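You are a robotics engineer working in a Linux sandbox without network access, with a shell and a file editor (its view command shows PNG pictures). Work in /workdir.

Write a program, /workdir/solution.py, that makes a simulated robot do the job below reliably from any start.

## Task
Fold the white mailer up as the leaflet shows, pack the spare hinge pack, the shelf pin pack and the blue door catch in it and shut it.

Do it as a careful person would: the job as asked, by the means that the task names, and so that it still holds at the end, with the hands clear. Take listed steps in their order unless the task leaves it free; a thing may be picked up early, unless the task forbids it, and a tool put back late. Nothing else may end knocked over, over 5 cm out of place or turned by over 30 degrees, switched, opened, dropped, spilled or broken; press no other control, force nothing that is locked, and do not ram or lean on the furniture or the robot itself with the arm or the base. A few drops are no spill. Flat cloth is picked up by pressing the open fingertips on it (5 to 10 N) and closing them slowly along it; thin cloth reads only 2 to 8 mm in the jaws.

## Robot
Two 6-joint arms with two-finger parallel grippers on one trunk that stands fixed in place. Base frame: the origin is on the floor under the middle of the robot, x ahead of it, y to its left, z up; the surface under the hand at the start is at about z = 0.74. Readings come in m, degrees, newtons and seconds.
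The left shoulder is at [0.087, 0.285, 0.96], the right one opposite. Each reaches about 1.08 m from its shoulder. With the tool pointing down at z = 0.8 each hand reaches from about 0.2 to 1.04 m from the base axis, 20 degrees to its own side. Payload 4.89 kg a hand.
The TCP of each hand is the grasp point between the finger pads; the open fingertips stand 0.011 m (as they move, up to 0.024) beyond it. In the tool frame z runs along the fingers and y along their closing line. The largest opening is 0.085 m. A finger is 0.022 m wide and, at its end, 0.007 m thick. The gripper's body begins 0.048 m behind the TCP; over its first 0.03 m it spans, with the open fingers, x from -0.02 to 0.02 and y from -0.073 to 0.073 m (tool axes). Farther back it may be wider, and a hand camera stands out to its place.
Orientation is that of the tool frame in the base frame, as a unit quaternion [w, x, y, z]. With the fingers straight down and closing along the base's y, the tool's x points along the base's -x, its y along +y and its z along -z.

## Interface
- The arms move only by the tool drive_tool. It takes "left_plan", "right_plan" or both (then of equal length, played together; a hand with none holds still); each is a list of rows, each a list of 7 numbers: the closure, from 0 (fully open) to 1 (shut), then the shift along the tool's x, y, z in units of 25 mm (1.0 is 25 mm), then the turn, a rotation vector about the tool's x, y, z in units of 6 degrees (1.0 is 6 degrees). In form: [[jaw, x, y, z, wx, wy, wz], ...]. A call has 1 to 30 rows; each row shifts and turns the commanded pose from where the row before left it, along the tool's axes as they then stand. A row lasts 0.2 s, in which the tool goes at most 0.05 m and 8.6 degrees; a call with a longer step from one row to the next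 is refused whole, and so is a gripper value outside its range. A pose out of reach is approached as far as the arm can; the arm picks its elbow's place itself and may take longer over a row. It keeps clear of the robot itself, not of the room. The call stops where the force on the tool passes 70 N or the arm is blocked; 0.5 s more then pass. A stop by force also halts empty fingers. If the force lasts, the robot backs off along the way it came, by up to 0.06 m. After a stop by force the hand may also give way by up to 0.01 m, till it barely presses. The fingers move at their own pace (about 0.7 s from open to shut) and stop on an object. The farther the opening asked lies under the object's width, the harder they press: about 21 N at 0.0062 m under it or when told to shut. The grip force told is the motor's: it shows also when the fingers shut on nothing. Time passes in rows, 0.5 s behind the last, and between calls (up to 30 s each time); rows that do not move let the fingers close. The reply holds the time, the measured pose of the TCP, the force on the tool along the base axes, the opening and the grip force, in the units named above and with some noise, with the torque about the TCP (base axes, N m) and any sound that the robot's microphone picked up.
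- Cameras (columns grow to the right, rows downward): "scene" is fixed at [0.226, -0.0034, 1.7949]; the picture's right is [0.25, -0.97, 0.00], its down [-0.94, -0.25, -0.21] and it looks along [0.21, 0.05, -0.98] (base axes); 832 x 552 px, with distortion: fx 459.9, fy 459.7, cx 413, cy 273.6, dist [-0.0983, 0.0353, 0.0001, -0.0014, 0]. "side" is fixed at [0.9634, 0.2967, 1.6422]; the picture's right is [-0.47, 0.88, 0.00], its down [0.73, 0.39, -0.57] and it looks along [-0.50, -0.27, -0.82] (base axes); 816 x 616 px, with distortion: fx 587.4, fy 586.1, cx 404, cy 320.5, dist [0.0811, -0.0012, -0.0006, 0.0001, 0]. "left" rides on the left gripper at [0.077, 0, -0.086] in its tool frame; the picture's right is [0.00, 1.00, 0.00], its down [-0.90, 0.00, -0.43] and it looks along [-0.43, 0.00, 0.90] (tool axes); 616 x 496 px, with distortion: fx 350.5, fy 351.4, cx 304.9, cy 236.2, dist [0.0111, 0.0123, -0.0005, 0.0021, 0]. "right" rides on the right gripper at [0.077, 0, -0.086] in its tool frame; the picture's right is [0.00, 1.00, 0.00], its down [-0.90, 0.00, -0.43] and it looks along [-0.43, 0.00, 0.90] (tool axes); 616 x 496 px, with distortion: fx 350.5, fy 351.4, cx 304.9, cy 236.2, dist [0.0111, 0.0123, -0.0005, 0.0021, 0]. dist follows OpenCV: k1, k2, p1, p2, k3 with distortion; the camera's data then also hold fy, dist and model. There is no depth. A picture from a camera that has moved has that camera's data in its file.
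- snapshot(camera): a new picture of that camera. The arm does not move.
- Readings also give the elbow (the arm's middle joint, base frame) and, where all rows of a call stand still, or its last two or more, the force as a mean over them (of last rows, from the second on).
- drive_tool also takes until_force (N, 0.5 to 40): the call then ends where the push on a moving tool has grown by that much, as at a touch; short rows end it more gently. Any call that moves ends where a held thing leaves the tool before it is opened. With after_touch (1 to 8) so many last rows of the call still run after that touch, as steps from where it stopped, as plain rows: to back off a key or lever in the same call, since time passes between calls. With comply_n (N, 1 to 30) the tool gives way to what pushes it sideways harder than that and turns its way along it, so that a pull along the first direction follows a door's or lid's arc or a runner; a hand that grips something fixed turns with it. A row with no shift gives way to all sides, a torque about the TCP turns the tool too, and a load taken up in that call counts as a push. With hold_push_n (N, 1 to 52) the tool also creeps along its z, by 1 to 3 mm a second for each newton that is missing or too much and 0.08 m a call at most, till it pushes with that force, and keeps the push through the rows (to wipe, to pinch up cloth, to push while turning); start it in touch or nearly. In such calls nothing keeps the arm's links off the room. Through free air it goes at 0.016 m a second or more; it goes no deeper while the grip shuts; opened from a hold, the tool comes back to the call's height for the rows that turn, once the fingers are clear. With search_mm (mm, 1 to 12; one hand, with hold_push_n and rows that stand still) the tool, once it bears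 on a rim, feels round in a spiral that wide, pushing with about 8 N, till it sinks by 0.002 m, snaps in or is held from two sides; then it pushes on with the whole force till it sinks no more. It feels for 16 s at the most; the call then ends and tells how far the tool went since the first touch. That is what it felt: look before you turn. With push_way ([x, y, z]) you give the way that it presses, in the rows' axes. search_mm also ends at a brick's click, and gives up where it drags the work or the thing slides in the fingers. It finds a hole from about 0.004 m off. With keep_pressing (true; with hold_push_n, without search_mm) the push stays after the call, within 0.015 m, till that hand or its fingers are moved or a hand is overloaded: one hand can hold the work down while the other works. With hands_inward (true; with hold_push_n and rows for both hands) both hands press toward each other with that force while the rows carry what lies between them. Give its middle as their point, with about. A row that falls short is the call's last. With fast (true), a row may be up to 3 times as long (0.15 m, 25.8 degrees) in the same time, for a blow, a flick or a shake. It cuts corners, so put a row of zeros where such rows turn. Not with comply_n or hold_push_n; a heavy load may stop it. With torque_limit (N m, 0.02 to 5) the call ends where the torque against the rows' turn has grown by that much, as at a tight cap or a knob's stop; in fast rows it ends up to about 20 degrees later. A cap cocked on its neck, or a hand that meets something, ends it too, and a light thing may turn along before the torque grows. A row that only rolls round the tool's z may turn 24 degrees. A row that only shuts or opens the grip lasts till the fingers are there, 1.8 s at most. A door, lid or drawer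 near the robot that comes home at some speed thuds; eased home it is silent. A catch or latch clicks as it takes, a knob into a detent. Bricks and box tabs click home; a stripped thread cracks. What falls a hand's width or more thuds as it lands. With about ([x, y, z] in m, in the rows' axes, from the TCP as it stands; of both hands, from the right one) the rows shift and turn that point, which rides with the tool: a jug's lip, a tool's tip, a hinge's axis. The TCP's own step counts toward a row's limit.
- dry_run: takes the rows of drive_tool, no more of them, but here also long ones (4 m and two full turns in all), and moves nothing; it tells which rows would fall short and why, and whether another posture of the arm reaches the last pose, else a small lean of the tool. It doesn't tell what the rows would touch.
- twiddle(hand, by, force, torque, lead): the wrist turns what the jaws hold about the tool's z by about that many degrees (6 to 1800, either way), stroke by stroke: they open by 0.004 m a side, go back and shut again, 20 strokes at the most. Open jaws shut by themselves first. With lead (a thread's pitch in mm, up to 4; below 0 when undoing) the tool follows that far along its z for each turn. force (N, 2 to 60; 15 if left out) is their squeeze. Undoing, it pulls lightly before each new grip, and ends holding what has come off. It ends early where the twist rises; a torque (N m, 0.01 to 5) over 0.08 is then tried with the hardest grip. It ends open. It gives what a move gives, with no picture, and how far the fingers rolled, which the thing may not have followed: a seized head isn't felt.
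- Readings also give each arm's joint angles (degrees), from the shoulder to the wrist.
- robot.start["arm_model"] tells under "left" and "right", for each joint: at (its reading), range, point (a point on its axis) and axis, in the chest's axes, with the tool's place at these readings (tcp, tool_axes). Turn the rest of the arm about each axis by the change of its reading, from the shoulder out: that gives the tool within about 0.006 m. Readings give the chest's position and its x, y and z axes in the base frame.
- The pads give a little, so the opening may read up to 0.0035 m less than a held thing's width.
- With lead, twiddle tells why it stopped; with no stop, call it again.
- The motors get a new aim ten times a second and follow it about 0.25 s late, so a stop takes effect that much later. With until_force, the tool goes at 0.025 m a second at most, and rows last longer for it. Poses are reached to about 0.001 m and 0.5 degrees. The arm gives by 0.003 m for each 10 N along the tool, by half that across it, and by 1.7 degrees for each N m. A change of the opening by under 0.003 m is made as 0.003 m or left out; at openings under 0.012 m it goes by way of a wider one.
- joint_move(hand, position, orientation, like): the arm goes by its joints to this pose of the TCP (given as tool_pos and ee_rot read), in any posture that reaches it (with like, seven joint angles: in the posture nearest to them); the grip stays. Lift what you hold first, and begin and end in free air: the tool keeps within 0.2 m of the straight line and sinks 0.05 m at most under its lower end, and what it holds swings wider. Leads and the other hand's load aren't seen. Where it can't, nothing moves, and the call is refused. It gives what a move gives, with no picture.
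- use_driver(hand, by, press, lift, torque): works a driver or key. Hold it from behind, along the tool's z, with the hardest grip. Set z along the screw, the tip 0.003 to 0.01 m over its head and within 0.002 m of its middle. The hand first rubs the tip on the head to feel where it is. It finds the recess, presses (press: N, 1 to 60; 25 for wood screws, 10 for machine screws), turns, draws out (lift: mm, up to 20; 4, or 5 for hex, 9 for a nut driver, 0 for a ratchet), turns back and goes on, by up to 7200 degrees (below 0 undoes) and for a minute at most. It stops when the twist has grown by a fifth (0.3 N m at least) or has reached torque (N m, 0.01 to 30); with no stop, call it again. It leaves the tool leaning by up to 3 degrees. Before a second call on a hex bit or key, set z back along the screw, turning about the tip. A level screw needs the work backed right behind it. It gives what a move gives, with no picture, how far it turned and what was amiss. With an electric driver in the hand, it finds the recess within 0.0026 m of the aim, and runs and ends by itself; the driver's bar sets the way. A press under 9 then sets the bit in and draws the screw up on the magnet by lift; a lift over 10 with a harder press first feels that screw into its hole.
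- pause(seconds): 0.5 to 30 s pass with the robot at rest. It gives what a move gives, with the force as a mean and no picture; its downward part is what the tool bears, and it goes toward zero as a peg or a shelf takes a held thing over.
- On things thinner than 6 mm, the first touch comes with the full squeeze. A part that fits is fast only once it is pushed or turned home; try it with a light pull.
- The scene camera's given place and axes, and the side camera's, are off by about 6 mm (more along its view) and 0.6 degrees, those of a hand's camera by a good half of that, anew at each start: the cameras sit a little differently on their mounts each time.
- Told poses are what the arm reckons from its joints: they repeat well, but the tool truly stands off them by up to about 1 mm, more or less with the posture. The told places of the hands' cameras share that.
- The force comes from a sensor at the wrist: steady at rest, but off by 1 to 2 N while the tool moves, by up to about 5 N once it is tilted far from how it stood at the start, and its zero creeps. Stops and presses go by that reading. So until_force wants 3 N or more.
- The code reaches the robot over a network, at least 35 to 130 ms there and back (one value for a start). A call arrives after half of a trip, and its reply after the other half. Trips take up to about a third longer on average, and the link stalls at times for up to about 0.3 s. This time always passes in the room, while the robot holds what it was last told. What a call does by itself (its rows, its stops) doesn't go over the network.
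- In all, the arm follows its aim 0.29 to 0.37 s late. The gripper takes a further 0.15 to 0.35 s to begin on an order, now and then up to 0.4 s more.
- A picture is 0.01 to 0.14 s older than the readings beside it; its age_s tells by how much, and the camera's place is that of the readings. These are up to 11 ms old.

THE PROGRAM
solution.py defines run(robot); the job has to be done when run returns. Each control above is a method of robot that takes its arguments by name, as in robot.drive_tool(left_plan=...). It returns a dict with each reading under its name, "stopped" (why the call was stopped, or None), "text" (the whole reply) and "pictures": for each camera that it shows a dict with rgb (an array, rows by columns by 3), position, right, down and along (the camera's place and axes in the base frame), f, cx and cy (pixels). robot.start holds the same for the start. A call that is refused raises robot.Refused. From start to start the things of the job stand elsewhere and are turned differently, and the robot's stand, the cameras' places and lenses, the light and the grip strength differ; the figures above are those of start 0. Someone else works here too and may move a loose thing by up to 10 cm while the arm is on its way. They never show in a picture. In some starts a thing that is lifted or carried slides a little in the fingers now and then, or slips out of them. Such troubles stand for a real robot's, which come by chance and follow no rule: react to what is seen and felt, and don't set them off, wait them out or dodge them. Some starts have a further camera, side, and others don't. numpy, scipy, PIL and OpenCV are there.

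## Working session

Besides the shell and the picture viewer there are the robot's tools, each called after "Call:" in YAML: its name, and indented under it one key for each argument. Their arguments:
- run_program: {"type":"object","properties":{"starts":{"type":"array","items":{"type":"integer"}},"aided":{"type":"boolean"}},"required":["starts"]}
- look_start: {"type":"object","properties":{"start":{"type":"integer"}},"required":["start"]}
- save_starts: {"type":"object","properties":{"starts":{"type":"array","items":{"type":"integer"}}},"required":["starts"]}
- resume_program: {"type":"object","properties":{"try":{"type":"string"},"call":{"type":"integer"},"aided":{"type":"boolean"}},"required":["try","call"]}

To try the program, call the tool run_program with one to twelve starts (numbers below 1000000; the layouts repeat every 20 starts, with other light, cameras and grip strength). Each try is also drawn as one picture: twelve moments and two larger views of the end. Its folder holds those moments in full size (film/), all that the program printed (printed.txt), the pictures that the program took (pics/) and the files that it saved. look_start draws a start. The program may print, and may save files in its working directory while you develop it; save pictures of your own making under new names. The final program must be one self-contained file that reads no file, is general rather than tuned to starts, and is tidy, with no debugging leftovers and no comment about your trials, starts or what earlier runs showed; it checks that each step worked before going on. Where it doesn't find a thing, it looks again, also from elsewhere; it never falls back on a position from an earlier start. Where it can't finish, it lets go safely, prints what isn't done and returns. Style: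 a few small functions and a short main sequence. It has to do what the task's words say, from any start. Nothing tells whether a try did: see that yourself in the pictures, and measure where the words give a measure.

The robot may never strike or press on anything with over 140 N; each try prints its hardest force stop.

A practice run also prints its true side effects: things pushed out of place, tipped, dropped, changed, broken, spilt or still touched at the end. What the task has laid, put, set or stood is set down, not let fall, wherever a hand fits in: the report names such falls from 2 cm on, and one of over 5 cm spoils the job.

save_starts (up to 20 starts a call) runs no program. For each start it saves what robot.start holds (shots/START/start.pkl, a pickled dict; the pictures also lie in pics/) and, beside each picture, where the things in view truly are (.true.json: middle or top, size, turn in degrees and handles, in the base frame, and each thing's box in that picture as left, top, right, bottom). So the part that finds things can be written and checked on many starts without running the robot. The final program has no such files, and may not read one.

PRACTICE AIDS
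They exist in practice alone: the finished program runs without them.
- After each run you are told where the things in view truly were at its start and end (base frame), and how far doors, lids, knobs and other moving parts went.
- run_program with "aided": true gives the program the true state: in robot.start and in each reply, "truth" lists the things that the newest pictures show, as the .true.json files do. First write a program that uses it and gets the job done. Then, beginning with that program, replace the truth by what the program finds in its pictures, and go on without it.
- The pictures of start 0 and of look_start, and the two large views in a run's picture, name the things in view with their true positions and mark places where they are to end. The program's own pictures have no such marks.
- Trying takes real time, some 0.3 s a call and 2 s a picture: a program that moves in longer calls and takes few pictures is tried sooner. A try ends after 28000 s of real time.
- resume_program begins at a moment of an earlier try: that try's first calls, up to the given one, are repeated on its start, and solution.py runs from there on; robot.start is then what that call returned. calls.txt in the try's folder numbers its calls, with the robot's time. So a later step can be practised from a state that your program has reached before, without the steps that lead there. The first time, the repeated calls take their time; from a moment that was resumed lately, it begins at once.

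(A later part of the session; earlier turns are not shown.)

```bash
cd /workdir && ls runs | tr '\n' ' '; echo; for f in runs/008*/printed.txt runs/008*/log.txt runs/009*/printed.txt runs/009*/log.txt; do [ -f $f ] && head -c 900 $f; done; grep -h "STOP\|^stopped" runs/0[23]*/log.txt | sed -e 's/.*STOP //' -e 's/row [0-9]*//' -e 's/[0-9]* N//' | sort | uniq -c | sort -rn | head -8; grep -h "^N " runs/031*/log.txt | tr '\n' '|'
```

```text
002_start0 003_start0 004_start0 005_start0 006_start0 007_start0 008_start0 009_start0 010_start0 011_start0 012_start0 013_start0 013_start13 013_start19 014_start0 014_start13 014_start19 015_start0 015_start19 016_start0 016_start13 016_start19 017_start0 017_start13 017_start19 018_start0 018_start13 018_start19 019_start0 019_start13 020_start0 021_start0 021_start13 021_start19 022_start0 023_start0 024_start0 025_start13 025_start14 025_start19 025_start8 026_start13 027_start13 028_start13 029_start13 030_start13 030_start14 030_start8 031_start13 031_start14 031_start8 
{'stopped': None, 'text': 'left hand would fall short: row 1, 2 (row 1: joint 6 at its end (1 is at the shoulder); short by 0.026 m and 9.0 degrees; another posture of the arm reaches the last pose)', 'left hand would fall short': 'row 1, 2 (row 1: joint 6 at its end (1 is at the shoulder); short by 0.026 m and 9.0 degrees; another posture of the arm reaches the last pose)', 'pictures': {}} 0.4725186824798584
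left hand would fall short: row 1, 2 (row 1: joint 6 at its end (1 is at the shoulder); short by 0.026 m and 9.0 degrees; another posture of the arm reaches the last pose)
every row is in reach
vert cams front 1.0 left hand would fall short: row 2 (row 2: the arm would meet the other arm; short by 0.042 m and 0.0 degrees; another posture of the arm reaches the last pose)
right hand would fall short: row 2 (row 2: the arm would meet the other arm; short by 0.04 m and 0.0 degrees; ano[1]  l t=3.8 e=1.0 a=0.4 F=-0.6 2.1 -1.1 w=0 
[1]  r t=3.8 e=0.8 a=0.3 F=-0.2 0.2 0.3 w=0 
   ##  [0.435, 0.068, 0.741] -96.0 0 
[3]  l t=4.9 e=6.4 a=0.6 F=-0.1 -4.7 18.0 w=0 
[4]  r t=6.2 e=2.3 a=0.4 F=0.5 -4.4 0.3 w=0 
   ##  [0.437, 0.068, 0.741] -95.0 0 
[5]  r t=7.5 e=0.7 a=0.3 F=0.1 0.3 -0.5 w=0 
   ##  [0.437, 0.068, 0.741] -95.0 0 
[6]  r t=9.1 e=0.5 a=0.3 F=0.1 0.1 -0.7 w=0 
   ##  [0.437, 0.068, 0.741] -95.0 0 
[7]  r t=10.8 e=0.4 a=0.3 F=-0.3 -0.1 -0.2 w=0 
   ##  [0.437, 0.068, 0.741] -95.0 0 
     26 stopped in  (left hand): the force on the tool passed its limit a
     14 stopped in  (right hand): the force on the tool passed its limit 
     14 stopped in  (right hand): the force on the tool changed by as muc
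      8 stopped in  (left hand): the force on the tool passed its limit 
      7 stopped in  (right hand): the held thing left the tool; the comma
      7 stopped in  (right hand): the force on the tool passed its limit
      6 stopped in  (left hand): the force on the tool changed by as much
      5 stopped in  (left hand): the force on the tool passed its limit at  (the readings are from after the stop); the commanded pose is now the measured one
N 18.6 z -0.1 shift -5.9 c 7.1|N 24.0 z 3.3 shift -0.5 c 8.5|N 21.6 z -0.3 shift -2.1 c 7.9|N 18.9 z 0.1 shift -4.8 c 5.2|N 18.0 z 0.2 shift -5.5 c 7.5|N 23.4 z 1.4 shift -0.5 c 8.5|N 24.3 z 0.8 shift -0.5 c 9.5|N 19.4 z -0.1 shift -3.0 c 7.0|N 19.8 z -0.3 shift -5.8 c 7.2|N 22.6 z 2.1 shift -0.5 c 8.5|N 21.2 z 0.1 shift -2.6 c 7.4|N 20.9 z 0.7 shift -3.4 c 6.6|
```

```bash
cd /workdir && ls -la . src && wc -l *.py src/*.py
```

```text
.:
total 140
drwxr-xr-x 11 agent agent 4096 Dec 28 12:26 .
drwxr-xr-x 22 root  root  4096 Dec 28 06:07 ..
drwxr-xr-x  2 agent agent 4096 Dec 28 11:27 __pycache__
-rw-r--r--  1 agent agent  676 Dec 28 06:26 dev.py
-rw-r--r--  1 agent agent 4829 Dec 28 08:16 exp19.py
-rw-r--r--  1 agent agent  553 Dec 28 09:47 full.py
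-rw-r--r--  1 agent agent 4683 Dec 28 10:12 geo.py
-rwxr-xr-x  1 agent agent  225 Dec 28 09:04 lg
-rw-r--r--  1 agent agent 7104 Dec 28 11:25 lib.py
-rw-r--r--  1 agent agent 2577 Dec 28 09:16 lib2.py
-rwxr-xr-x  1 agent agent  846 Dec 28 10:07 lq
-rw-r--r--  1 agent agent 7032 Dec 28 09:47 mock.py
drwxr-xr-x  2 agent agent 4096 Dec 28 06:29 pics
drwxr-xr-x 53 agent agent 4096 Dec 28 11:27 runs
drwxr-xr-x 62 agent agent 4096 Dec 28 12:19 shots
-rw-r--r--  1 agent agent  553 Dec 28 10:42 solution.py
drwxr-xr-x  2 agent agent 4096 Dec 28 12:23 src
drwxr-xr-x  3 agent agent 4096 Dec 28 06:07 start0
-rw-r--r--  1 agent agent 9880 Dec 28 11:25 steps.py
-rw-r--r--  1 agent agent  915 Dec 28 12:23 t1.py
-rw-r--r--  1 agent agent 1769 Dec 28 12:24 t2.py
-rw-r--r--  1 agent agent  884 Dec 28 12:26 t3.py
-rw-r--r--  1 agent agent  894 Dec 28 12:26 t4.py
-rw-r--r--  1 agent agent  839 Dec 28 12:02 top.py
drwxr-xr-x  2 agent agent 4096 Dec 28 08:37 v21
drwxr-xr-x  2 agent agent 4096 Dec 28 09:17 v25
drwxr-xr-x  2 agent agent 4096 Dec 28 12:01 v31

src:
total 32
drwxr-xr-x  2 agent agent  4096 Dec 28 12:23 .
drwxr-xr-x 11 agent agent  4096 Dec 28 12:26 ..
-rw-r--r--  1 agent agent  5538 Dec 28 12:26 a_geo.py
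-rw-r--r--  1 agent agent 12562 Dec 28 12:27 b_eyes.py
   15 dev.py
   82 exp19.py
   13 full.py
   76 geo.py
  115 lib.py
   47 lib2.py
  106 mock.py
   13 solution.py
  135 steps.py
   17 t1.py
   25 t2.py
   14 t3.py
   12 t4.py
   12 top.py
  140 src/a_geo.py
  229 src/b_eyes.py
 1051 total
```

```bash
cd /workdir && cat src/a_geo.py src/b_eyes.py
```

```text
"""Fold the white mailer, pack the three spare parts in it and shut it.

Lengths are in mm, angles in degrees. The mailer's frame lies on the table under the middle
of its base, with X to the right, Y toward the lid and Z up.
"""
import re
from collections import namedtuple

import cv2
import numpy as np
from scipy.optimize import least_squares
from scipy.spatial.transform import Rotation

TABLE = 740.0
HANDS = ('left', 'right')
UP = np.array([0.0, 0.0, 1.0])


class Hitch(Exception):
    """A step went wrong; it may be tried again after a new look."""


class Unfinished(Exception):
    """The job cannot be carried on."""


# ---------------------------------------------------------------- geometry

def rot(axis, degrees):
    return Rotation.from_rotvec(np.radians(degrees) * np.asarray(axis, float)).as_matrix()


def way(degrees):
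    return np.array([np.cos(np.radians(degrees)), np.sin(np.radians(degrees))])


def wrap(degrees, period=360):
    return (degrees + period / 2) % period - period / 2


class Frame:
    """A place and a heading on the table."""

    def __init__(self, x, y, yaw):
        self.x, self.y, self.yaw = x, y, yaw
        self.origin, self.axes = np.array([x, y, TABLE]), rot(UP, yaw)

    def to_base(self, points):
        return np.asarray(points, float) @ self.axes.T + self.origin

    def to_local(self, points):
        return (np.asarray(points, float) - self.origin) @ self.axes

    def distance(self, other, radius=150):
        """About how far points within the radius move from this frame to the other."""
        return np.linalg.norm(self.origin - other.origin) + radius * abs(np.radians(wrap(self.yaw - other.yaw)))


# ---------------------------------------------------------------- the mailer and the parts

Panel = namedtuple('Panel', 'parent pivot axis outline')
Part = namedtuple('Part', 'size grip turn offset spot')

PARTS = {
    'spare hinge pack': Part((105, 50, 20), 50, 0, 18, (-32, 3)),
    'shelf pin pack': Part((70, 42, 18), 42, 0, 22, (36, 17)),
    'blue door catch': Part((50, 22, 17), 50, 90, 0, (34, -33)),
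}
SIDE = {-1: 'left', 1: 'right'}


def cut_blank():
    """The panels of the flat blank, each hinged on its parent."""
    def rectangle(x0, x1, y0, y1):
        return [(x0, y0), (x1, y0), (x1, y1), (x0, y1)]

    ear = np.array([(0, 2.5), (63, 2.5), (63, 45), (38, 59), (0, 61.7)])
    wing = np.array([(0, 3), (12, 6), (25, 14.5), (40, 31.5), (54.5, 57), (54.5, 105), (0, 123)])
    tuck = [(93, 259.1), (93, 296), (86, 310), (72, 316)]
    panels = {
        'base': (None, (0, 0), (1, 0), rectangle(-108.3, 108.3, -66.5, 66.5)),
        'front wall': ('base', (0, -66.5), (-1, 0), rectangle(-105, 105, -129.4, -66.5)),
        'back wall': ('base', (0, 66.5), (1, 0), rectangle(-105, 105, 66.5, 129.4)),
        'lid': ('back wall', (0, 129.4), (1, 0), rectangle(-98, 98, 129.4, 259.1)),
        'tuck flap': ('lid', (0, 259.1), (1, 0), tuck + [(-x, y) for x, y in tuck[::-1]]),
    }
    for s, side in SIDE.items():
        for name, parent, x, outline in (
                ('front ear', 'front wall', 105, (ear + (105, 66.5)) * (1, -1)),
                ('back ear', 'back wall', 105, ear + (105, 66.5)),
                ('lid wing', 'lid', 97, wing + (97, 129.4)),
                ('outer wall', 'base', 108.3, rectangle(108.3, 171.3, -68, 68)),
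                ('wall top', side + ' outer wall', 171.3, rectangle(171.3, 178, -64, 64)),
                ('inner wall', side + ' wall top', 178, [(178, -64), (240, -61), (240, 61), (178, 64)])):
            panels[f'{side} {name}'] = (parent, (s * x, 0), (0, -s), np.multiply(outline, (s, 1)))
    return {name: Panel(parent, np.array([*pivot, 0.0]), (*axis, 0),
                        cv2.convexHull(np.float32(outline))[:, 0].astype(float))
            for name, (parent, pivot, axis, outline) in panels.items()}


PANELS = cut_blank()


def rim(outline, spacing=6):
    """Points along a counter-clockwise outline, and the directions in which it runs there."""
    points, directions = [], []
    for a, b in zip(outline, np.roll(outline, -1, 0)):
        length = np.linalg.norm(b - a)
        count = int(length / spacing)
        points += [a + (b - a) * (k + 1) / (count + 1) for k in range(count)]
        directions += [(b - a) / length] * count
    return np.array(points), np.array(directions)


RIMS = {name: rim(panel.outline) for name, panel in PANELS.items()}


def fold(angles):
    """Turn and shift of each panel's middle plane at these hinge angles."""
    placed = {None: (np.eye(3), 1.5 * UP)}
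    for name, panel in PANELS.items():
        turn, shift = placed[panel.parent]
        hinge = rot(panel.axis, angles.get(name, 0))
        placed[name] = (turn @ hinge, shift + turn @ (panel.pivot - hinge @ panel.pivot))
    del placed[None]
    return placed


def ray_hits(placed, eye, points):
    """Where rays from the eye first meet the card: 1 at the points themselves, inf for a miss."""
    nearest = np.full(len(points), np.inf)
    for name, (turn, shift) in placed.items():
        start, rays = (eye - shift) @ turn, (points - eye) @ turn
        along = (1.5 * np.sign(start[2]) - start[2]) / (rays[:, 2] + 1e-9)
        spots = start[:2] + along[:, None] * rays[:, :2]
        outline = PANELS[name].outline
        inward = (np.roll(outline, -1, 0) - outline) @ [[0, 1], [-1, 0]]
        inside = (spots @ inward.T >= (outline * inward).sum(1)).all(1) & (along > 0)
        nearest = np.where(inside, np.minimum(nearest, along), nearest)
    return nearest


# ---------------------------------------------------------------- vision

def sample(image, pixels):
    """The image's values at these pixels; NaN outside it."""
    flat = np.float32(pixels).reshape(-1, 2)
    rows = np.resize(flat, (len(flat) // 1024 + 1, 1024, 2))
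    values = cv2.remap(image, rows, None, cv2.INTER_LINEAR, borderValue=(np.nan,) * 4)
    return values.reshape(-1, *image.shape[2:])[:len(flat)].reshape(*pixels.shape[:-1], *image.shape[2:])


class View:
    """One undistorted picture. What the open fingers or the frame's border hide is NaN."""

    def __init__(self, camera, picture, mount):
        self.camera, self.mount = camera, mount
        self.eye = 1000 * np.array(picture['position'])
        self.axes = np.array([picture['right'], picture['down'], picture['along']])
        self.focal = np.array([picture['f'], picture.get('fy', picture['f'])])
        self.centre = np.array([picture['cx'], picture['cy']])
        rgb = np.float32(picture['rgb'])
        lens = np.vstack([np.c_[np.diag(self.focal), self.centre], UP])
        pixels = cv2.initUndistortRectifyMap(lens, np.array(picture.get('dist', np.zeros(5))), None, lens,
                                             rgb.shape[1::-1], cv2.CV_32FC2)[0]
        self.rgb = sample(rgb, pixels)
        if camera in HANDS:
            v, u = (np.indices(rgb.shape[:2]).T - self.centre[::-1]).T / self.focal[0]
            self.rgb[(v > 0.6) | ((abs(u) > 0.28) & (v > 0.1 + 0.6 * np.maximum(0, abs(u) - 0.5)))] = np.nan
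        white = self.rgb[..., 2] - 0.45 * self.rgb[..., 0]
        self.white = white / (0.5 * np.nanpercentile(self.rgb.min(2), 97))

    def project(self, points, mount=None):
        """Pixels of points in the base frame; the mount is the camera's shift and turn off its told place."""
        mount = self.mount if mount is None else mount
        seen = (points - self.eye) @ (rot(mount[3:], 1) @ self.axes).T + mount[:3]
        return seen[..., :2] / np.maximum(seen[..., 2:], 1) * self.focal + self.centre


Edges = namedtuple('Edges', 'points outward free')


def edges_seen(view, frame, angles, names=PANELS):
    """Visible points on the panels' rims, their outward directions and whether no card lies behind."""
    placed, eye = fold(angles), frame.to_local(view.eye)
    points, outward = [], []
    for name in names:
        turn, shift = placed[name]
        facing = np.sign((eye - shift) @ turn[:, 2])
        spots = RIMS[name][0] @ turn[:, :2].T + shift + 1.5 * facing * turn[:, 2]
        across = facing * np.cross(RIMS[name][1] @ turn[:, :2].T, eye - spots)
        points.append(spots)
        outward.append(across / np.linalg.norm(across, axis=1, keepdims=True))
    points, outward = np.vstack(points), np.vstack(outward)
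    inner, outer = ray_hits(placed, eye, points - 0.7 * outward), ray_hits(placed, eye, points + 4.5 * outward)
    visible = (inner > 0.985) & (inner < 1.05) & (outer > 1.02)
    return Edges(points[visible], outward[visible], np.isinf(outer[visible]))


def match_edges(view, frame, angles, reach):
    """Model points on the mailer's silhouette, with the pixels and normals of the edges found near them."""
    edges = edges_seen(view, frame, angles)
    points = edges.points[edges.free]
    pixels = view.project(frame.to_base(points))
    normals = view.project(frame.to_base(points + edges.outward[edges.free])) - pixels
    normals /= np.linalg.norm(normals, axis=1, keepdims=True)
    steps = np.arange(-reach - 2.5, reach + 2.6, 0.5)
    profile = sample(cv2.GaussianBlur(view.white, (0, 0), 0.8), pixels[:, None] + steps[:, None] * normals[:, None])
    drop = np.nan_to_num(profile[:, :-6] - profile[:, 6:], nan=-1)
    rows, best = np.arange(len(drop)), drop[:, 2:-2].argmax(1) + 2
    before, peak, after = (drop[rows, best + k] for k in (-2, 0, 2))
    found = (peak > 0.15) & (peak >= np.maximum(before, after)) & (np.minimum(before, after) > -1)
    offset = steps[best + 3] + 0.5 * (before - after) / np.minimum(before + after - 2 * peak, -1e-6)
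    in_view = np.isfinite(sample(view.white, pixels)).sum()
    return points[found], (pixels + offset[:, None] * normals)[found], normals[found], in_view


def search_mailer(views, frame, angles, span, turn_span, step):
    """The best of a grid of frames: white just inside the silhouette and not just outside."""
    shifts = np.stack(np.meshgrid(*[np.arange(-span, span + 1, step)] * 2, 0), -1).reshape(-1, 1, 3)
    yaws = frame.yaw + np.arange(-turn_span, turn_span + 0.1, step / 2.5)
    score = np.zeros((len(yaws), len(shifts)))
    for view in views:
        edges = edges_seen(view, frame, angles)
        points, outward = edges.points[edges.free][::3], edges.outward[edges.free][::3]
        white = np.clip(cv2.GaussianBlur(view.white, (0, 0), 1.5), 0.1, 0.7)
        for k, yaw in enumerate(yaws):
            inner, outer = (sample(white, view.project(Frame(frame.x, frame.y, yaw).to_base(points + d * outward) + shifts))
                            for d in (-0.8 * step, 0.8 * step))
            score[k] += np.nansum(inner - outer, 1)
    k, n = np.unravel_index(score.argmax(), score.shape)
    return Frame(frame.x + shifts[n, 0, 0], frame.y + shifts[n, 0, 1], yaws[k])


def fit_mailer(views, frame, angles, calibrate=False):
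    """Refine the frame on the silhouette; gives it and the share of the silhouette that agrees.

    With calibrate, the cameras' mounts are refined along with it.
    """
    cameras = sorted({view.camera for view in views}) if calibrate else []
    spread = [np.repeat((2.5, 0.25) if camera in HANDS else (6, 0.6), 3) for camera in cameras]
    spread = np.concatenate([(50, 50, 20), np.full(3 * len(views), 0.6 if calibrate else 1.0), *spread])
    first = np.r_[frame.x, frame.y, frame.yaw, np.zeros(len(spread) - 3)]

    def mount_of(view, values):
        if not calibrate:
            return view.mount
        return values[3 + 3 * len(views):].reshape(-1, 6)[cameras.index(view.camera)]

    def misses(values):
        frame, sway = Frame(*values[:3]), values[3:].reshape(-1, 3)
        return np.concatenate([
            ((view.project(frame.to_base(points) + sway[k], mount_of(view, values)) - pixels) * normals).sum(1)
            for k, (view, (points, pixels, normals, _)) in enumerate(zip(views, matches))])

    values = first
    for reach in (20, 10, 5, 3):
        matches = [match_edges(view, Frame(*values[:3]), angles, reach) for view in views]
        for _ in range(3):
            weights = 1 / np.hypot(1, misses(values) / (0.2 * reach + 0.3))
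            values = least_squares(lambda v: np.r_[weights * misses(v) / 1.5, (v - first) / spread], values,
                                   x_scale=spread, max_nfev=3).x
        for view in views:
            view.mount[:] = mount_of(view, values)
    agreeing = (abs(misses(values)) < 1.5).sum() / max(60, sum(match[3] for match in matches))
    return Frame(*values[:3]), agreeing


def colour_mask(view, name):
    red, green, blue = np.nan_to_num(cv2.GaussianBlur(view.rgb, (0, 0), 0.7)).transpose(2, 0, 1) + 4
    if name == 'spare hinge pack':
        return (green > 1.15 * red) & (green > 1.08 * blue)
    if name == 'shelf pin pack':
        return (red > 1.6 * green) & (red * blue > 1.3 * green * green)
    return (blue > 1.5 * red) & (blue > 1.33 * green)


Sighting = namedtuple('Sighting', 'frame weight')


def sight_part(view, name):
    """Blobs of the part's colour, each with the frame in which a rounded block of its size covers it best."""
    size = np.array(PARTS[name].size)
    corners = (np.indices((2, 2, 2)).reshape(3, -1).T - 0.5) * (size - 6) + size[2] / 2 * UP
    directions = way(np.arange(0, 360, 7.5))
    mask = cv2.morphologyEx(np.uint8(colour_mask(view, name)), cv2.MORPH_CLOSE, np.ones((5, 5)))
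    for contour in cv2.findContours(mask, cv2.RETR_EXTERNAL, cv2.CHAIN_APPROX_SIMPLE)[0]:
        hull = cv2.convexHull(contour)
        ray = np.append((hull[:, 0].mean(0) - view.centre) / view.focal, 1) @ view.axes
        depth = (TABLE + size[2] / 2 - view.eye[2]) / min(ray[2], -0.1)
        scale = depth / view.focal[0]
        if not 0.3 < cv2.contourArea(hull) * scale ** 2 / (size[0] * size[1]) < 3.5:
            continue
        extent = (hull[:, 0] @ directions).max(0)

        def misses(values):
            model = (view.project(Frame(*values[:3]).to_base(corners)) @ directions).max(0)
            return np.append(scale * (model - extent) + values[3], 2.5 * (values[3] - 3 + 0.8 * scale))

        fits = [least_squares(misses, [*(view.eye + depth * ray)[:2], yaw, 2], max_nfev=15) for yaw in (0, 60, 120)]
        best = min(fits, key=lambda fit: fit.cost)
        misfit = np.sqrt(np.mean(best.fun ** 2))
        if misfit < 0.12 * size[1] + 0.5:
            yield Sighting(Frame(*best.x[:3]), 1 / (misfit ** 2 + (0.7 * scale) ** 2))


def find_part(views, name, bench):
    """The place on the bench on which most of the views agree, or None."""
    sightings = [s for view in views for s in sight_part(view, name) if bench.holds(s.frame.x, s.frame.y, -15)]

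    def support(sighting):
        near = [s for s in sightings if sighting.frame.distance(s.frame, 0) < 20]
        return len(near) + sighting.weight

    return max(sightings, key=support).frame if sightings else None


class Bench:
    """The work top around the flat blank: its front and right edges, and where it is bare."""
    CELL = 4

    def __init__(self, views, mailer):
        middle = mailer.to_base((0, 90, 0))
        self.xs, self.ys = (c + np.arange(-span, span, self.CELL) for c, span in zip(middle, (440, 760)))
        self.grid = np.stack(np.meshgrid(self.xs, self.ys, TABLE, indexing='ij'), -1)[:, :, 0]
        maps = [np.log(sample(cv2.GaussianBlur(view.rgb, (0, 0), 1), view.project(self.grid)) + 8) for view in views]
        blank = self.footprint([mailer], 12)
        maps = np.where(blank[..., None], np.nan, maps)
        near = (abs(self.xs - middle[0]) < 150)[:, None] & (abs(self.ys - middle[1]) < 330)
        wood = np.array([self.like(colours, near) for colours in maps])
        cluttered = cv2.morphologyEx(np.uint8(~wood.any(0) & ~blank), cv2.MORPH_OPEN, np.ones((4, 4))) > 0
        beside = abs(self.ys - middle[1]) < 400
        self.front = self.edge(maps[:, :, beside], wood[:, :, beside], self.xs, middle[0] - 110)
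        depth = (self.xs > self.front + 20) & (self.xs < self.front + 450)
        self.right = self.edge(maps[:, depth].swapaxes(1, 2), wood[:, depth].swapaxes(1, 2), self.ys, middle[1] - 300)
        blocked = cluttered[:, abs(self.ys - middle[1]) < 260].mean(1) > 0.35
        self.back = self.xs[(blocked & (self.xs > middle[0] + 120)) | (self.xs == self.xs[-1])][0]
        self.bare = ~cluttered & self.holds(self.grid[..., 0], self.grid[..., 1])

    @staticmethod
    def like(colours, reference):
        """Cells of about the colour that prevails among the reference cells."""
        known = colours[reference & np.isfinite(colours[..., 0])]
        if len(known) < 300:
            return np.zeros(reference.shape, bool)
        change = colours - np.median(known, 0)
        shade = change.mean(2)
        return (abs(change - shade[..., None]).max(2) < 0.085) & (shade > -0.5) & (shade < 0.3)

    @staticmethod
    def edge(maps, wood, places, limit):
        """The place below the limit where the wood most clearly begins along a row of the maps."""
        change = np.where(wood[:, 4:, :, None], maps[:, 4:] - maps[:, :-4], np.nan)
        shade = change.mean(3, keepdims=True)
        steps = np.clip(np.concatenate([shade, 3 * (change - shade)], 3), -0.12, 0.12)
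        strength = np.convolve(np.linalg.norm(np.nansum(steps, 2), axis=2).sum(0), (1, 2, 3, 2, 1), 'same')
        return places[2:-2][np.argmax(strength * (places[2:-2] < limit))]

    def holds(self, x, y, margin=0):
        return (x > self.front + margin) & (x < self.back + 150) & (y > self.right + margin) & (y < self.ys[-1])

    def footprint(self, frames, margin, outlines=None):
        """The cells within the margin of the flat blank, or of these outlines, in any of the frames."""
        cover = np.zeros(self.grid.shape[:2], np.uint8)
        for frame in frames:
            for outline in outlines or [panel.outline for panel in PANELS.values()]:
                corners = (frame.to_base(np.c_[outline, np.zeros(len(outline))]) - self.grid[0, 0]) / self.CELL
                cv2.fillConvexPoly(cover, np.int32(corners[:, 1::-1].round()), 1)
        return cv2.distanceTransform(1 - cover, cv2.DIST_L2, 5) * self.CELL <= margin
```

```bash
cd /workdir && cat steps.py
```

```text
from lib2 import *
FRONT=tool(-90)
V={}
def park(S,side=1): return S.pose((230*side,-40,150),FRONT)
def crush(S,P,deep=11):
    S.go([P(-37.5,36),P(-37.5,28),P(-37.5,20),P(-37.5,deep)],step=0.01); wait(S.b,4); show(S.b)
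def sweep(S,P,R,end):
    def W(a):
        if a>90: return P(*(np.array([0,1.5])+(R-13)*cs(a)+1.5*cs(a-90)))
        r,z=R*cs(a)+1.5*cs(a-90); return P(r,max(0.5,z-11.5))
    S.go([P(*((R+9)*cs(63))),P(R+9,45),P(R+6,2)]); show(S.b)
    S.go([W(a) for a in (10,22,35,48,62,76,90,105,120,(120+end)/2,end)],step=0.025)
    return W
def front(b,s):
    S=Side(b,s); T=FRONT; nominal(b,'F Lfe Rfe')
    hold(S,(20,22),tool(180,35,135),45,[S.pose((30,-150,70),T),S.pose((30,-148,10),T)])
    P=pry(S,(30,-66.4),-90,63,63); W=sweep(S,P,63,135); show(b,'',('scene',))
    crush(S,P)
    S.go([W(a) for a in (135,110,95,80)],step=0.03); S.go([P(30,100)]); nominal(b,F=90,Lfe=-30,Rfe=-30); fix(b)
def back(b,s):
    S=Side(b,s); T=FRONT; nominal(b,'tuck')
    S.go([S.pose((200,-80,130),T)]); unhold(S)
    hold(S,(-10,150),tool(180,38,215),45,[S.pose((220,250,110),T),S.pose((0,334,60),T),S.pose((0,334,10),T)],top=40)
    P=pry(S,(0,259.1),90,57,63,True,first=9); W=sweep(S,P,57,122); wait(b,2); show(b); nominal(b,'tuck',tuck=62)
    S.go([W(95),P(35,60),P(35,80),S.pose((0,274,85),T)],step=0.04); unhold(S); fix(b)
    G=lambda y,z,l=0,w=0,at=0:S.pose((-30,y,z),tool(0,l,-90),w,(0,at))
    hold(S,(-205,10),tool(180,30,180),40,[G(274,85,0,85),G(274,20,0,85)],top=40)
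    S.go([G(266,20,0,55),G(262,20,0,30),G(259.1,20,0,10),G(259.1,20,0,0),G(259.1,20,0,0)]); nominal(b,'tuck lid B Lbe Rbe Lwing Rwing')
    def C(a):
        l=np.interp(a,[20,98],[0,30]); return G(*(np.array([66.5,1.5])+194*cs(a)+18.5*cs(90+l)),l)
    S.go([C(a) for a in (6,12,20,28,36,44,52,60,72,84,92,100)]); show(b,'',('scene',)); wait(b,2)
    S.go([C(a) for a in (86,72,56)]); nominal(b,'tuck',B=48,tuck=48)
    p,R,j=C(56); S.go([(p,R,0.3),(p,R,0.0),(p+[0,0,0.06],R,0.0)]); fix(b); nominal(b)
    P=lambda r,z,l=10:S.pose((0,66.5+r,z),tool(0,l,90),0,(0,6.5))
    S.go([P(185,235,0),P(185,130,15),P(172,98,22)]); nominal(b,'tuck lid B Lbe Rbe Lwing Rwing')
    S.go([P(*(178*cs(a)),22) for a in (36,46,56,66,76)]+[P(22,100,20),P(0,55,15),P(-25,51,10),P(-40,44,10)],step=0.035); show(b)
    S.go([P(-45,36),P(-48,28),P(-50,20),P(-50,V.get('deep',12))],step=0.01); wait(b,4); show(b)
    S.go([P(-42,43),P(-25,55),P(0,58,15),P(20,58,15)],step=0.03); nominal(b,B=90,Lbe=-30,Rbe=-30)
    S.go([P(110,110),S.pose((240,170,130),tool(0))]); fix(b)
def swing(S,hinge,sy,z,orient,angles,rho=45):
    """fold a flap about a vertical hinge; sy=+1 folds toward +Y"""
    out=[]
    for e in angles:
        R=orient(e); d=np.array([cs(e)[0],sy*cs(e)[1],0]); m=np.array([cs(e)[1],-sy*cs(e)[0],0])
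        a,c=R[:,0]@m,R[:,1]@m
        out.append(S.pose(np.array([*hinge,z])+rho*d+1.5*m,R,0,(-11*np.clip(4*a,-1,1),-11*np.clip(4*c,-1,1))))
    return out
BASE=tool(235,18,235)
def take_over(S,N=25,work=None,x=-20):
    hold(S,(x,4),BASE,N,work,via=[S.pose((-130,-85,130),BASE),S.pose((-20,-30,90),BASE)],top=20)
def hand_over(S):
    """holder leaves for its parking place"""
    unhold(S); S.go([park(S)],[S.pose((-20,-30,90),BASE),S.pose((-130,-85,130),BASE),park(S,-1)])
def ears(b,s):
    S=Side(b,s); n=S.n; O=lambda e:tool(np.interp(e,[40,165],[0,-30]),np.interp(e,[60,165],[41,30]),np.interp(e,[50,165],[0,-70]))
    w=swing(S,(105,71),-1,30,O,[-55,-35,-15,10,35,55,75,95,115,130,145,160,170])
    take_over(S,25,[S.pose((260,60,130),tool(-30,20,0)),S.pose((225,135,80),O(0)),S.pose((190,130,40),O(0))],-35); nominal(b,n+'be')
    S.go(w,step=0.03); wait(b,2); show(b,'',('scene',))
    S.go([w[-3],w[-5],w[-6]],step=0.03); nominal(b,n+'be',**{n+'be':92})
    S.go([S.pose((150,0,70),O(95)),S.pose((160,-70,110),tool(-70,10,0))]); show(b); nominal(b)
    w=swing(S,(105,-71),1,30,lambda e:tool(-90,np.interp(e,[20,75,110,150],[0,8,8,0]),-90),[-55,-35,-15,10,35,55,75,95,115,130,145,160,170])
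    S.go([S.pose((135,-125,100),FRONT),w[0]]); nominal(b,n+'fe')
    S.go(w[1:],step=0.03); wait(b,2); show(b)
    S.go([w[-3],w[-5],w[-6]],step=0.03); nominal(b,n+'fe',**{n+'fe':92})
    S.go([S.pose((135,-35,100),tool(-90,5,-90))]); nominal(b); fix(b)
def square(b,s):
    S=Side(b,s); F=lambda y,z:S.pose((80,y,z),tool(-90,10,0),0,(-11,0)); nominal(b,'F')
    S.go([F(-90,100),F(-90,45),F(-76,45),F(-65,45),F(-65,45),F(-70,45),F(-85,45),F(-85,100)]); show(b)
    B=lambda y,x=142:S.pose((x,y,150),tool(0,12,0),0,(0,6.5)); nominal(b,n_wing(S))
    S.go([S.pose((200,-40,130),tool(-60)),B(40,215),B(120,215),B(120),B(90),B(72),B(58),B(58)]); show(b)
    S.go([B(68),B(80),B(100),B(100,215)]); nominal(b); fix(b)
def n_wing(S): return S.n+'wing'
def side(b,s):
    S=Side(b,s); T=tool(0); n=S.n
    S.go([S.pose((258,-6,110),T),S.pose((258,-6,10),T)]); press(b,S.other,40); nominal(b,f'{n}iw {n}wt {n}ow')
    P=pry(S,(178,-6),0,62,63,N=15,first=10); W=sweep(S,P,62,143); wait(b,3); show(b)
    G=lambda x,z,l=0,w=0,y=0:S.pose((x,-4,z),rot([0,1,0],l)@tool(-90,15,-90),w,(0,y))
    S.go([W(110),P(20,85),G(182,90,0,60),G(182,22,0,60)]); fix(b)
    S.go([G(180,22,0,35),G(178,22,0,10),G(178,22),G(178,22)])
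    def C(a,w=0):
        l=np.interp(a,[0,50],[0,-15]); return G(*(np.array([108.3,1.5])+69.7*cs(a)+20.5*cs(90-l)),l,w)
    S.go([C(a) for a in (10,20,30,40,50,60,70,79,87,87,87,87)]); show(b)
    def O(x,z,l,w,y=30,f=22): return S.pose((x,y,z),rot([0,1,0],l)@tool(-90,f,-90),w,(0,-w/2))
    S.go([C(72),C(58),C(44),C(44,25),C(44,50),O(181,70,0,60,5,15),O(182,50,20,85,18,17),O(168,33,46,85)],step=0.03); show(b)
    S.go([O(*(np.array([108.3,1.5])+r*cs(a)),l,85) for a,r,l in ((38,62,47),(50,60,47),(63,59,47),(76,58,46))]+[O(110,59,45,85)],step=0.015); show(b,'',('scene',))
    K=lambda z,w,f=45,l=0:O(min(110,105+w/2),z,l,w,30,f)
    S.go([K(59,70,22,45),K(59,55,22,45),K(59,55,22,45),K(60,52,32,20),K(59,48,42,5),K(46,46)],step=0.01); show(b)
    S.go([K(38,40),K(33,34),K(32,22),K(32,10),K(32,2),K(32,2)],step=0.006); show(b)
    Q=lambda x,z,w,l=0:S.pose((x,30,z),rot([0,1,0],l)@tool(-90,45,-90),w)
    S.go([Q(106,22,2)]*2+[Q(110,17,15,-3)]*4+[Q(106,17,2)]*2,step=0.005); show(b)
    for z in (9,4,0):
        S.go([Q(105,z,2)]*2,step=0.004); show(b)
        if 'click' in b.last['text']: break
    S.go([Q(105,z,20),Q(105,22,24),Q(105,34,28)]); show(b); nominal(b,**{n+'ow':90,n+'wt':90,n+'iw':90,n+'fe':90,n+'be':90})
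    S.go([O(120,60,0,30,15,35),O(120,90,0,30,-10,25),S.pose((150,-50,120),FRONT,30)],step=0.03); fix(b,('scene',S.work))
def wing(b,s):
    S=Side(b,s); n=S.n; O=lambda e:tool(np.interp(e,[30,150],[0,-40]),np.interp(e,[20,110],[35,45]),np.interp(e,[20,130],[0,-62]))
    w=swing(S,(97,66.5),-1,112,O,[-45,-25,-10,5,20,35,55,75,95,115,130,145,160,172,182],40)
    S.go([S.pose((220,0,130),O(0)),S.pose((215,120,128),O(0)),w[0]]); nominal(b,n+'wing lid')
    S.go(w[1:6],step=0.03); show(b); S.go(w[6:],step=0.03); wait(b,2); show(b,'',('scene',))
    S.go([w[-3],w[-5],w[-7],w[-8]],step=0.03); nominal(b,n+'wing',**{n+'wing':92})
    S.go([S.pose((170,0,130),O(60))]); nominal(b); fix(b)
ITEMS={'spare hinge pack':(50,0,(-33,3),18),'shelf pin pack':(42,0,(36,17),22),'blue door catch':(50,90,(34,-33),0)}
def pack(b,name):
    T=fix(b); t=T.get(name) or b.seen[name]; width,turn,spot,off=ITEMS[name]; M=b.M
    xy=M.inv(t['centre'])[:2]; s=1 if xy[0]>0 else -1; h='right' if s>0 else 'left'
    cam=(t['yaw']-M.yaw+turn+180)%180-180; xy=xy+off*cs(cam); spot=np.array(spot)-[0,off]
    def at(xy,z,cam,w): return M.tip((*xy,z),tool(cam,10,cam),1-w/85,(0,0,tipz(width)))
    b.go(**{h:[at(xy,130,cam,width+28),at(xy,40,cam,width+28),at(xy,5,cam,width+28)]},step=0.04)
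    b.go(**{h:[at(xy,5,cam,width+10),at(xy,5,cam,width-7),(None,None),(None,None)]})
    b.go(**{h:[at(xy,30,cam,width-7),at(xy,100,cam,width-7),at((s*240,-40),100,-90,width-7),at((s*170,-50),100,-90,width-7),at((spot[0],-40),95,-90,width-7),at((spot[0],min(spot[1],-15)),78,-90,width-7),at(spot,40,-90,width-7),at(spot,15,-90,width-7)]},step=0.04)
    b.go(**{h:[at(spot,5,-90,width-7)]},until_force=5)
    b.go(**{h:[(None,None,1-(width+7)/85),(None,None)]})
    b.go(**{h:[at(spot,35,-90,width+7),at((spot[0],-30),90,-90,width+7),at((s*170,-50),120,-90,width+7),M.tip((s*230,-40,150),FRONT)]},step=0.04)
def shut(b,s,X=-25):
    S=Side(b,s); fix(b); nominal(b,'Lwt Low Liw Lfe')
    def grip(phi,th,l,d,w=None):
        H=np.array([66.5,64.5])+129.7*cs(180-phi); t=cs(180-phi+th); P=H+d*t+1.5*cs(90-phi+th)
        n=cs(90-phi); w=w or ((H-P)@n+2.5)/(cs(l)@n)
        return P,w
    def A(phi,th,l,d=34,w=None):
        P,w=grip(phi,th,l,d,w); return S.pose((X,*P),tool(0,l,-90),w,(0,w/2))
    H=tool(180,18,180); E=lambda z:S.pose((-102,-35,z),H,0,(-11,0))
    S.go([S.pose((200,0,280),tool(0)),S.pose((X,36,275),tool(0,-20,-90),70,(0,35))],[S.pose((-190,-40,120),H),E(80)])
    S.go(None,E(64),step=0.01); press(b,S.other,35); log(S.tip((-11,0),S.other).round(1)); nominal(b,'lid tuck Lwing Rwing')
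    S.go([A(90,th,-22,d,w) for th,d,w in ((36,52,70),(50,46,70),(62,44,70),(75,42,66),(90,40,60),(103,38,54))]+[A(90,115,-22,36)],step=0.015); show(b,'',('scene',))
    L=lambda phi:np.interp(phi,[25,90],[15,-22])
    S.go([A(phi,115,L(phi)) for phi in (83,76,68,60,52,44)],step=0.02); show(b,'',('scene',))
    S.go([A(phi,115,L(phi)) for phi in (37,31,25,20)],step=0.02); show(b,'',('scene',S.work))
    P,w=grip(20,115,15,34); Q=P+w*cs(15); r=np.linalg.norm(Q-[66.5,64.5])
    D=lambda phi,l=0,w=70:S.pose((X,*(np.array([66.5,64.5])+r*cs(180-phi)+2.5*cs(90-phi))),tool(0,l,-90),w,(0,-w/2))
    S.go([D(20,10,w+8),D(20,0,w+20),D(20,-8,w+20)]); show(b)
    unhold(S); S.go(None,[S.pose((-190,-40,120),H),park(S,-1)])
    S.go([D(a,-8,w+20) for a in (14,8,3,0,-3)],step=0.01); show(b); wait(b,4)
    S.go([D(6,-8,w+20),S.pose((X,-20,130),tool(0),w+20),park(S)]); wait(b,3); show(b,'',('scene','side'))
```

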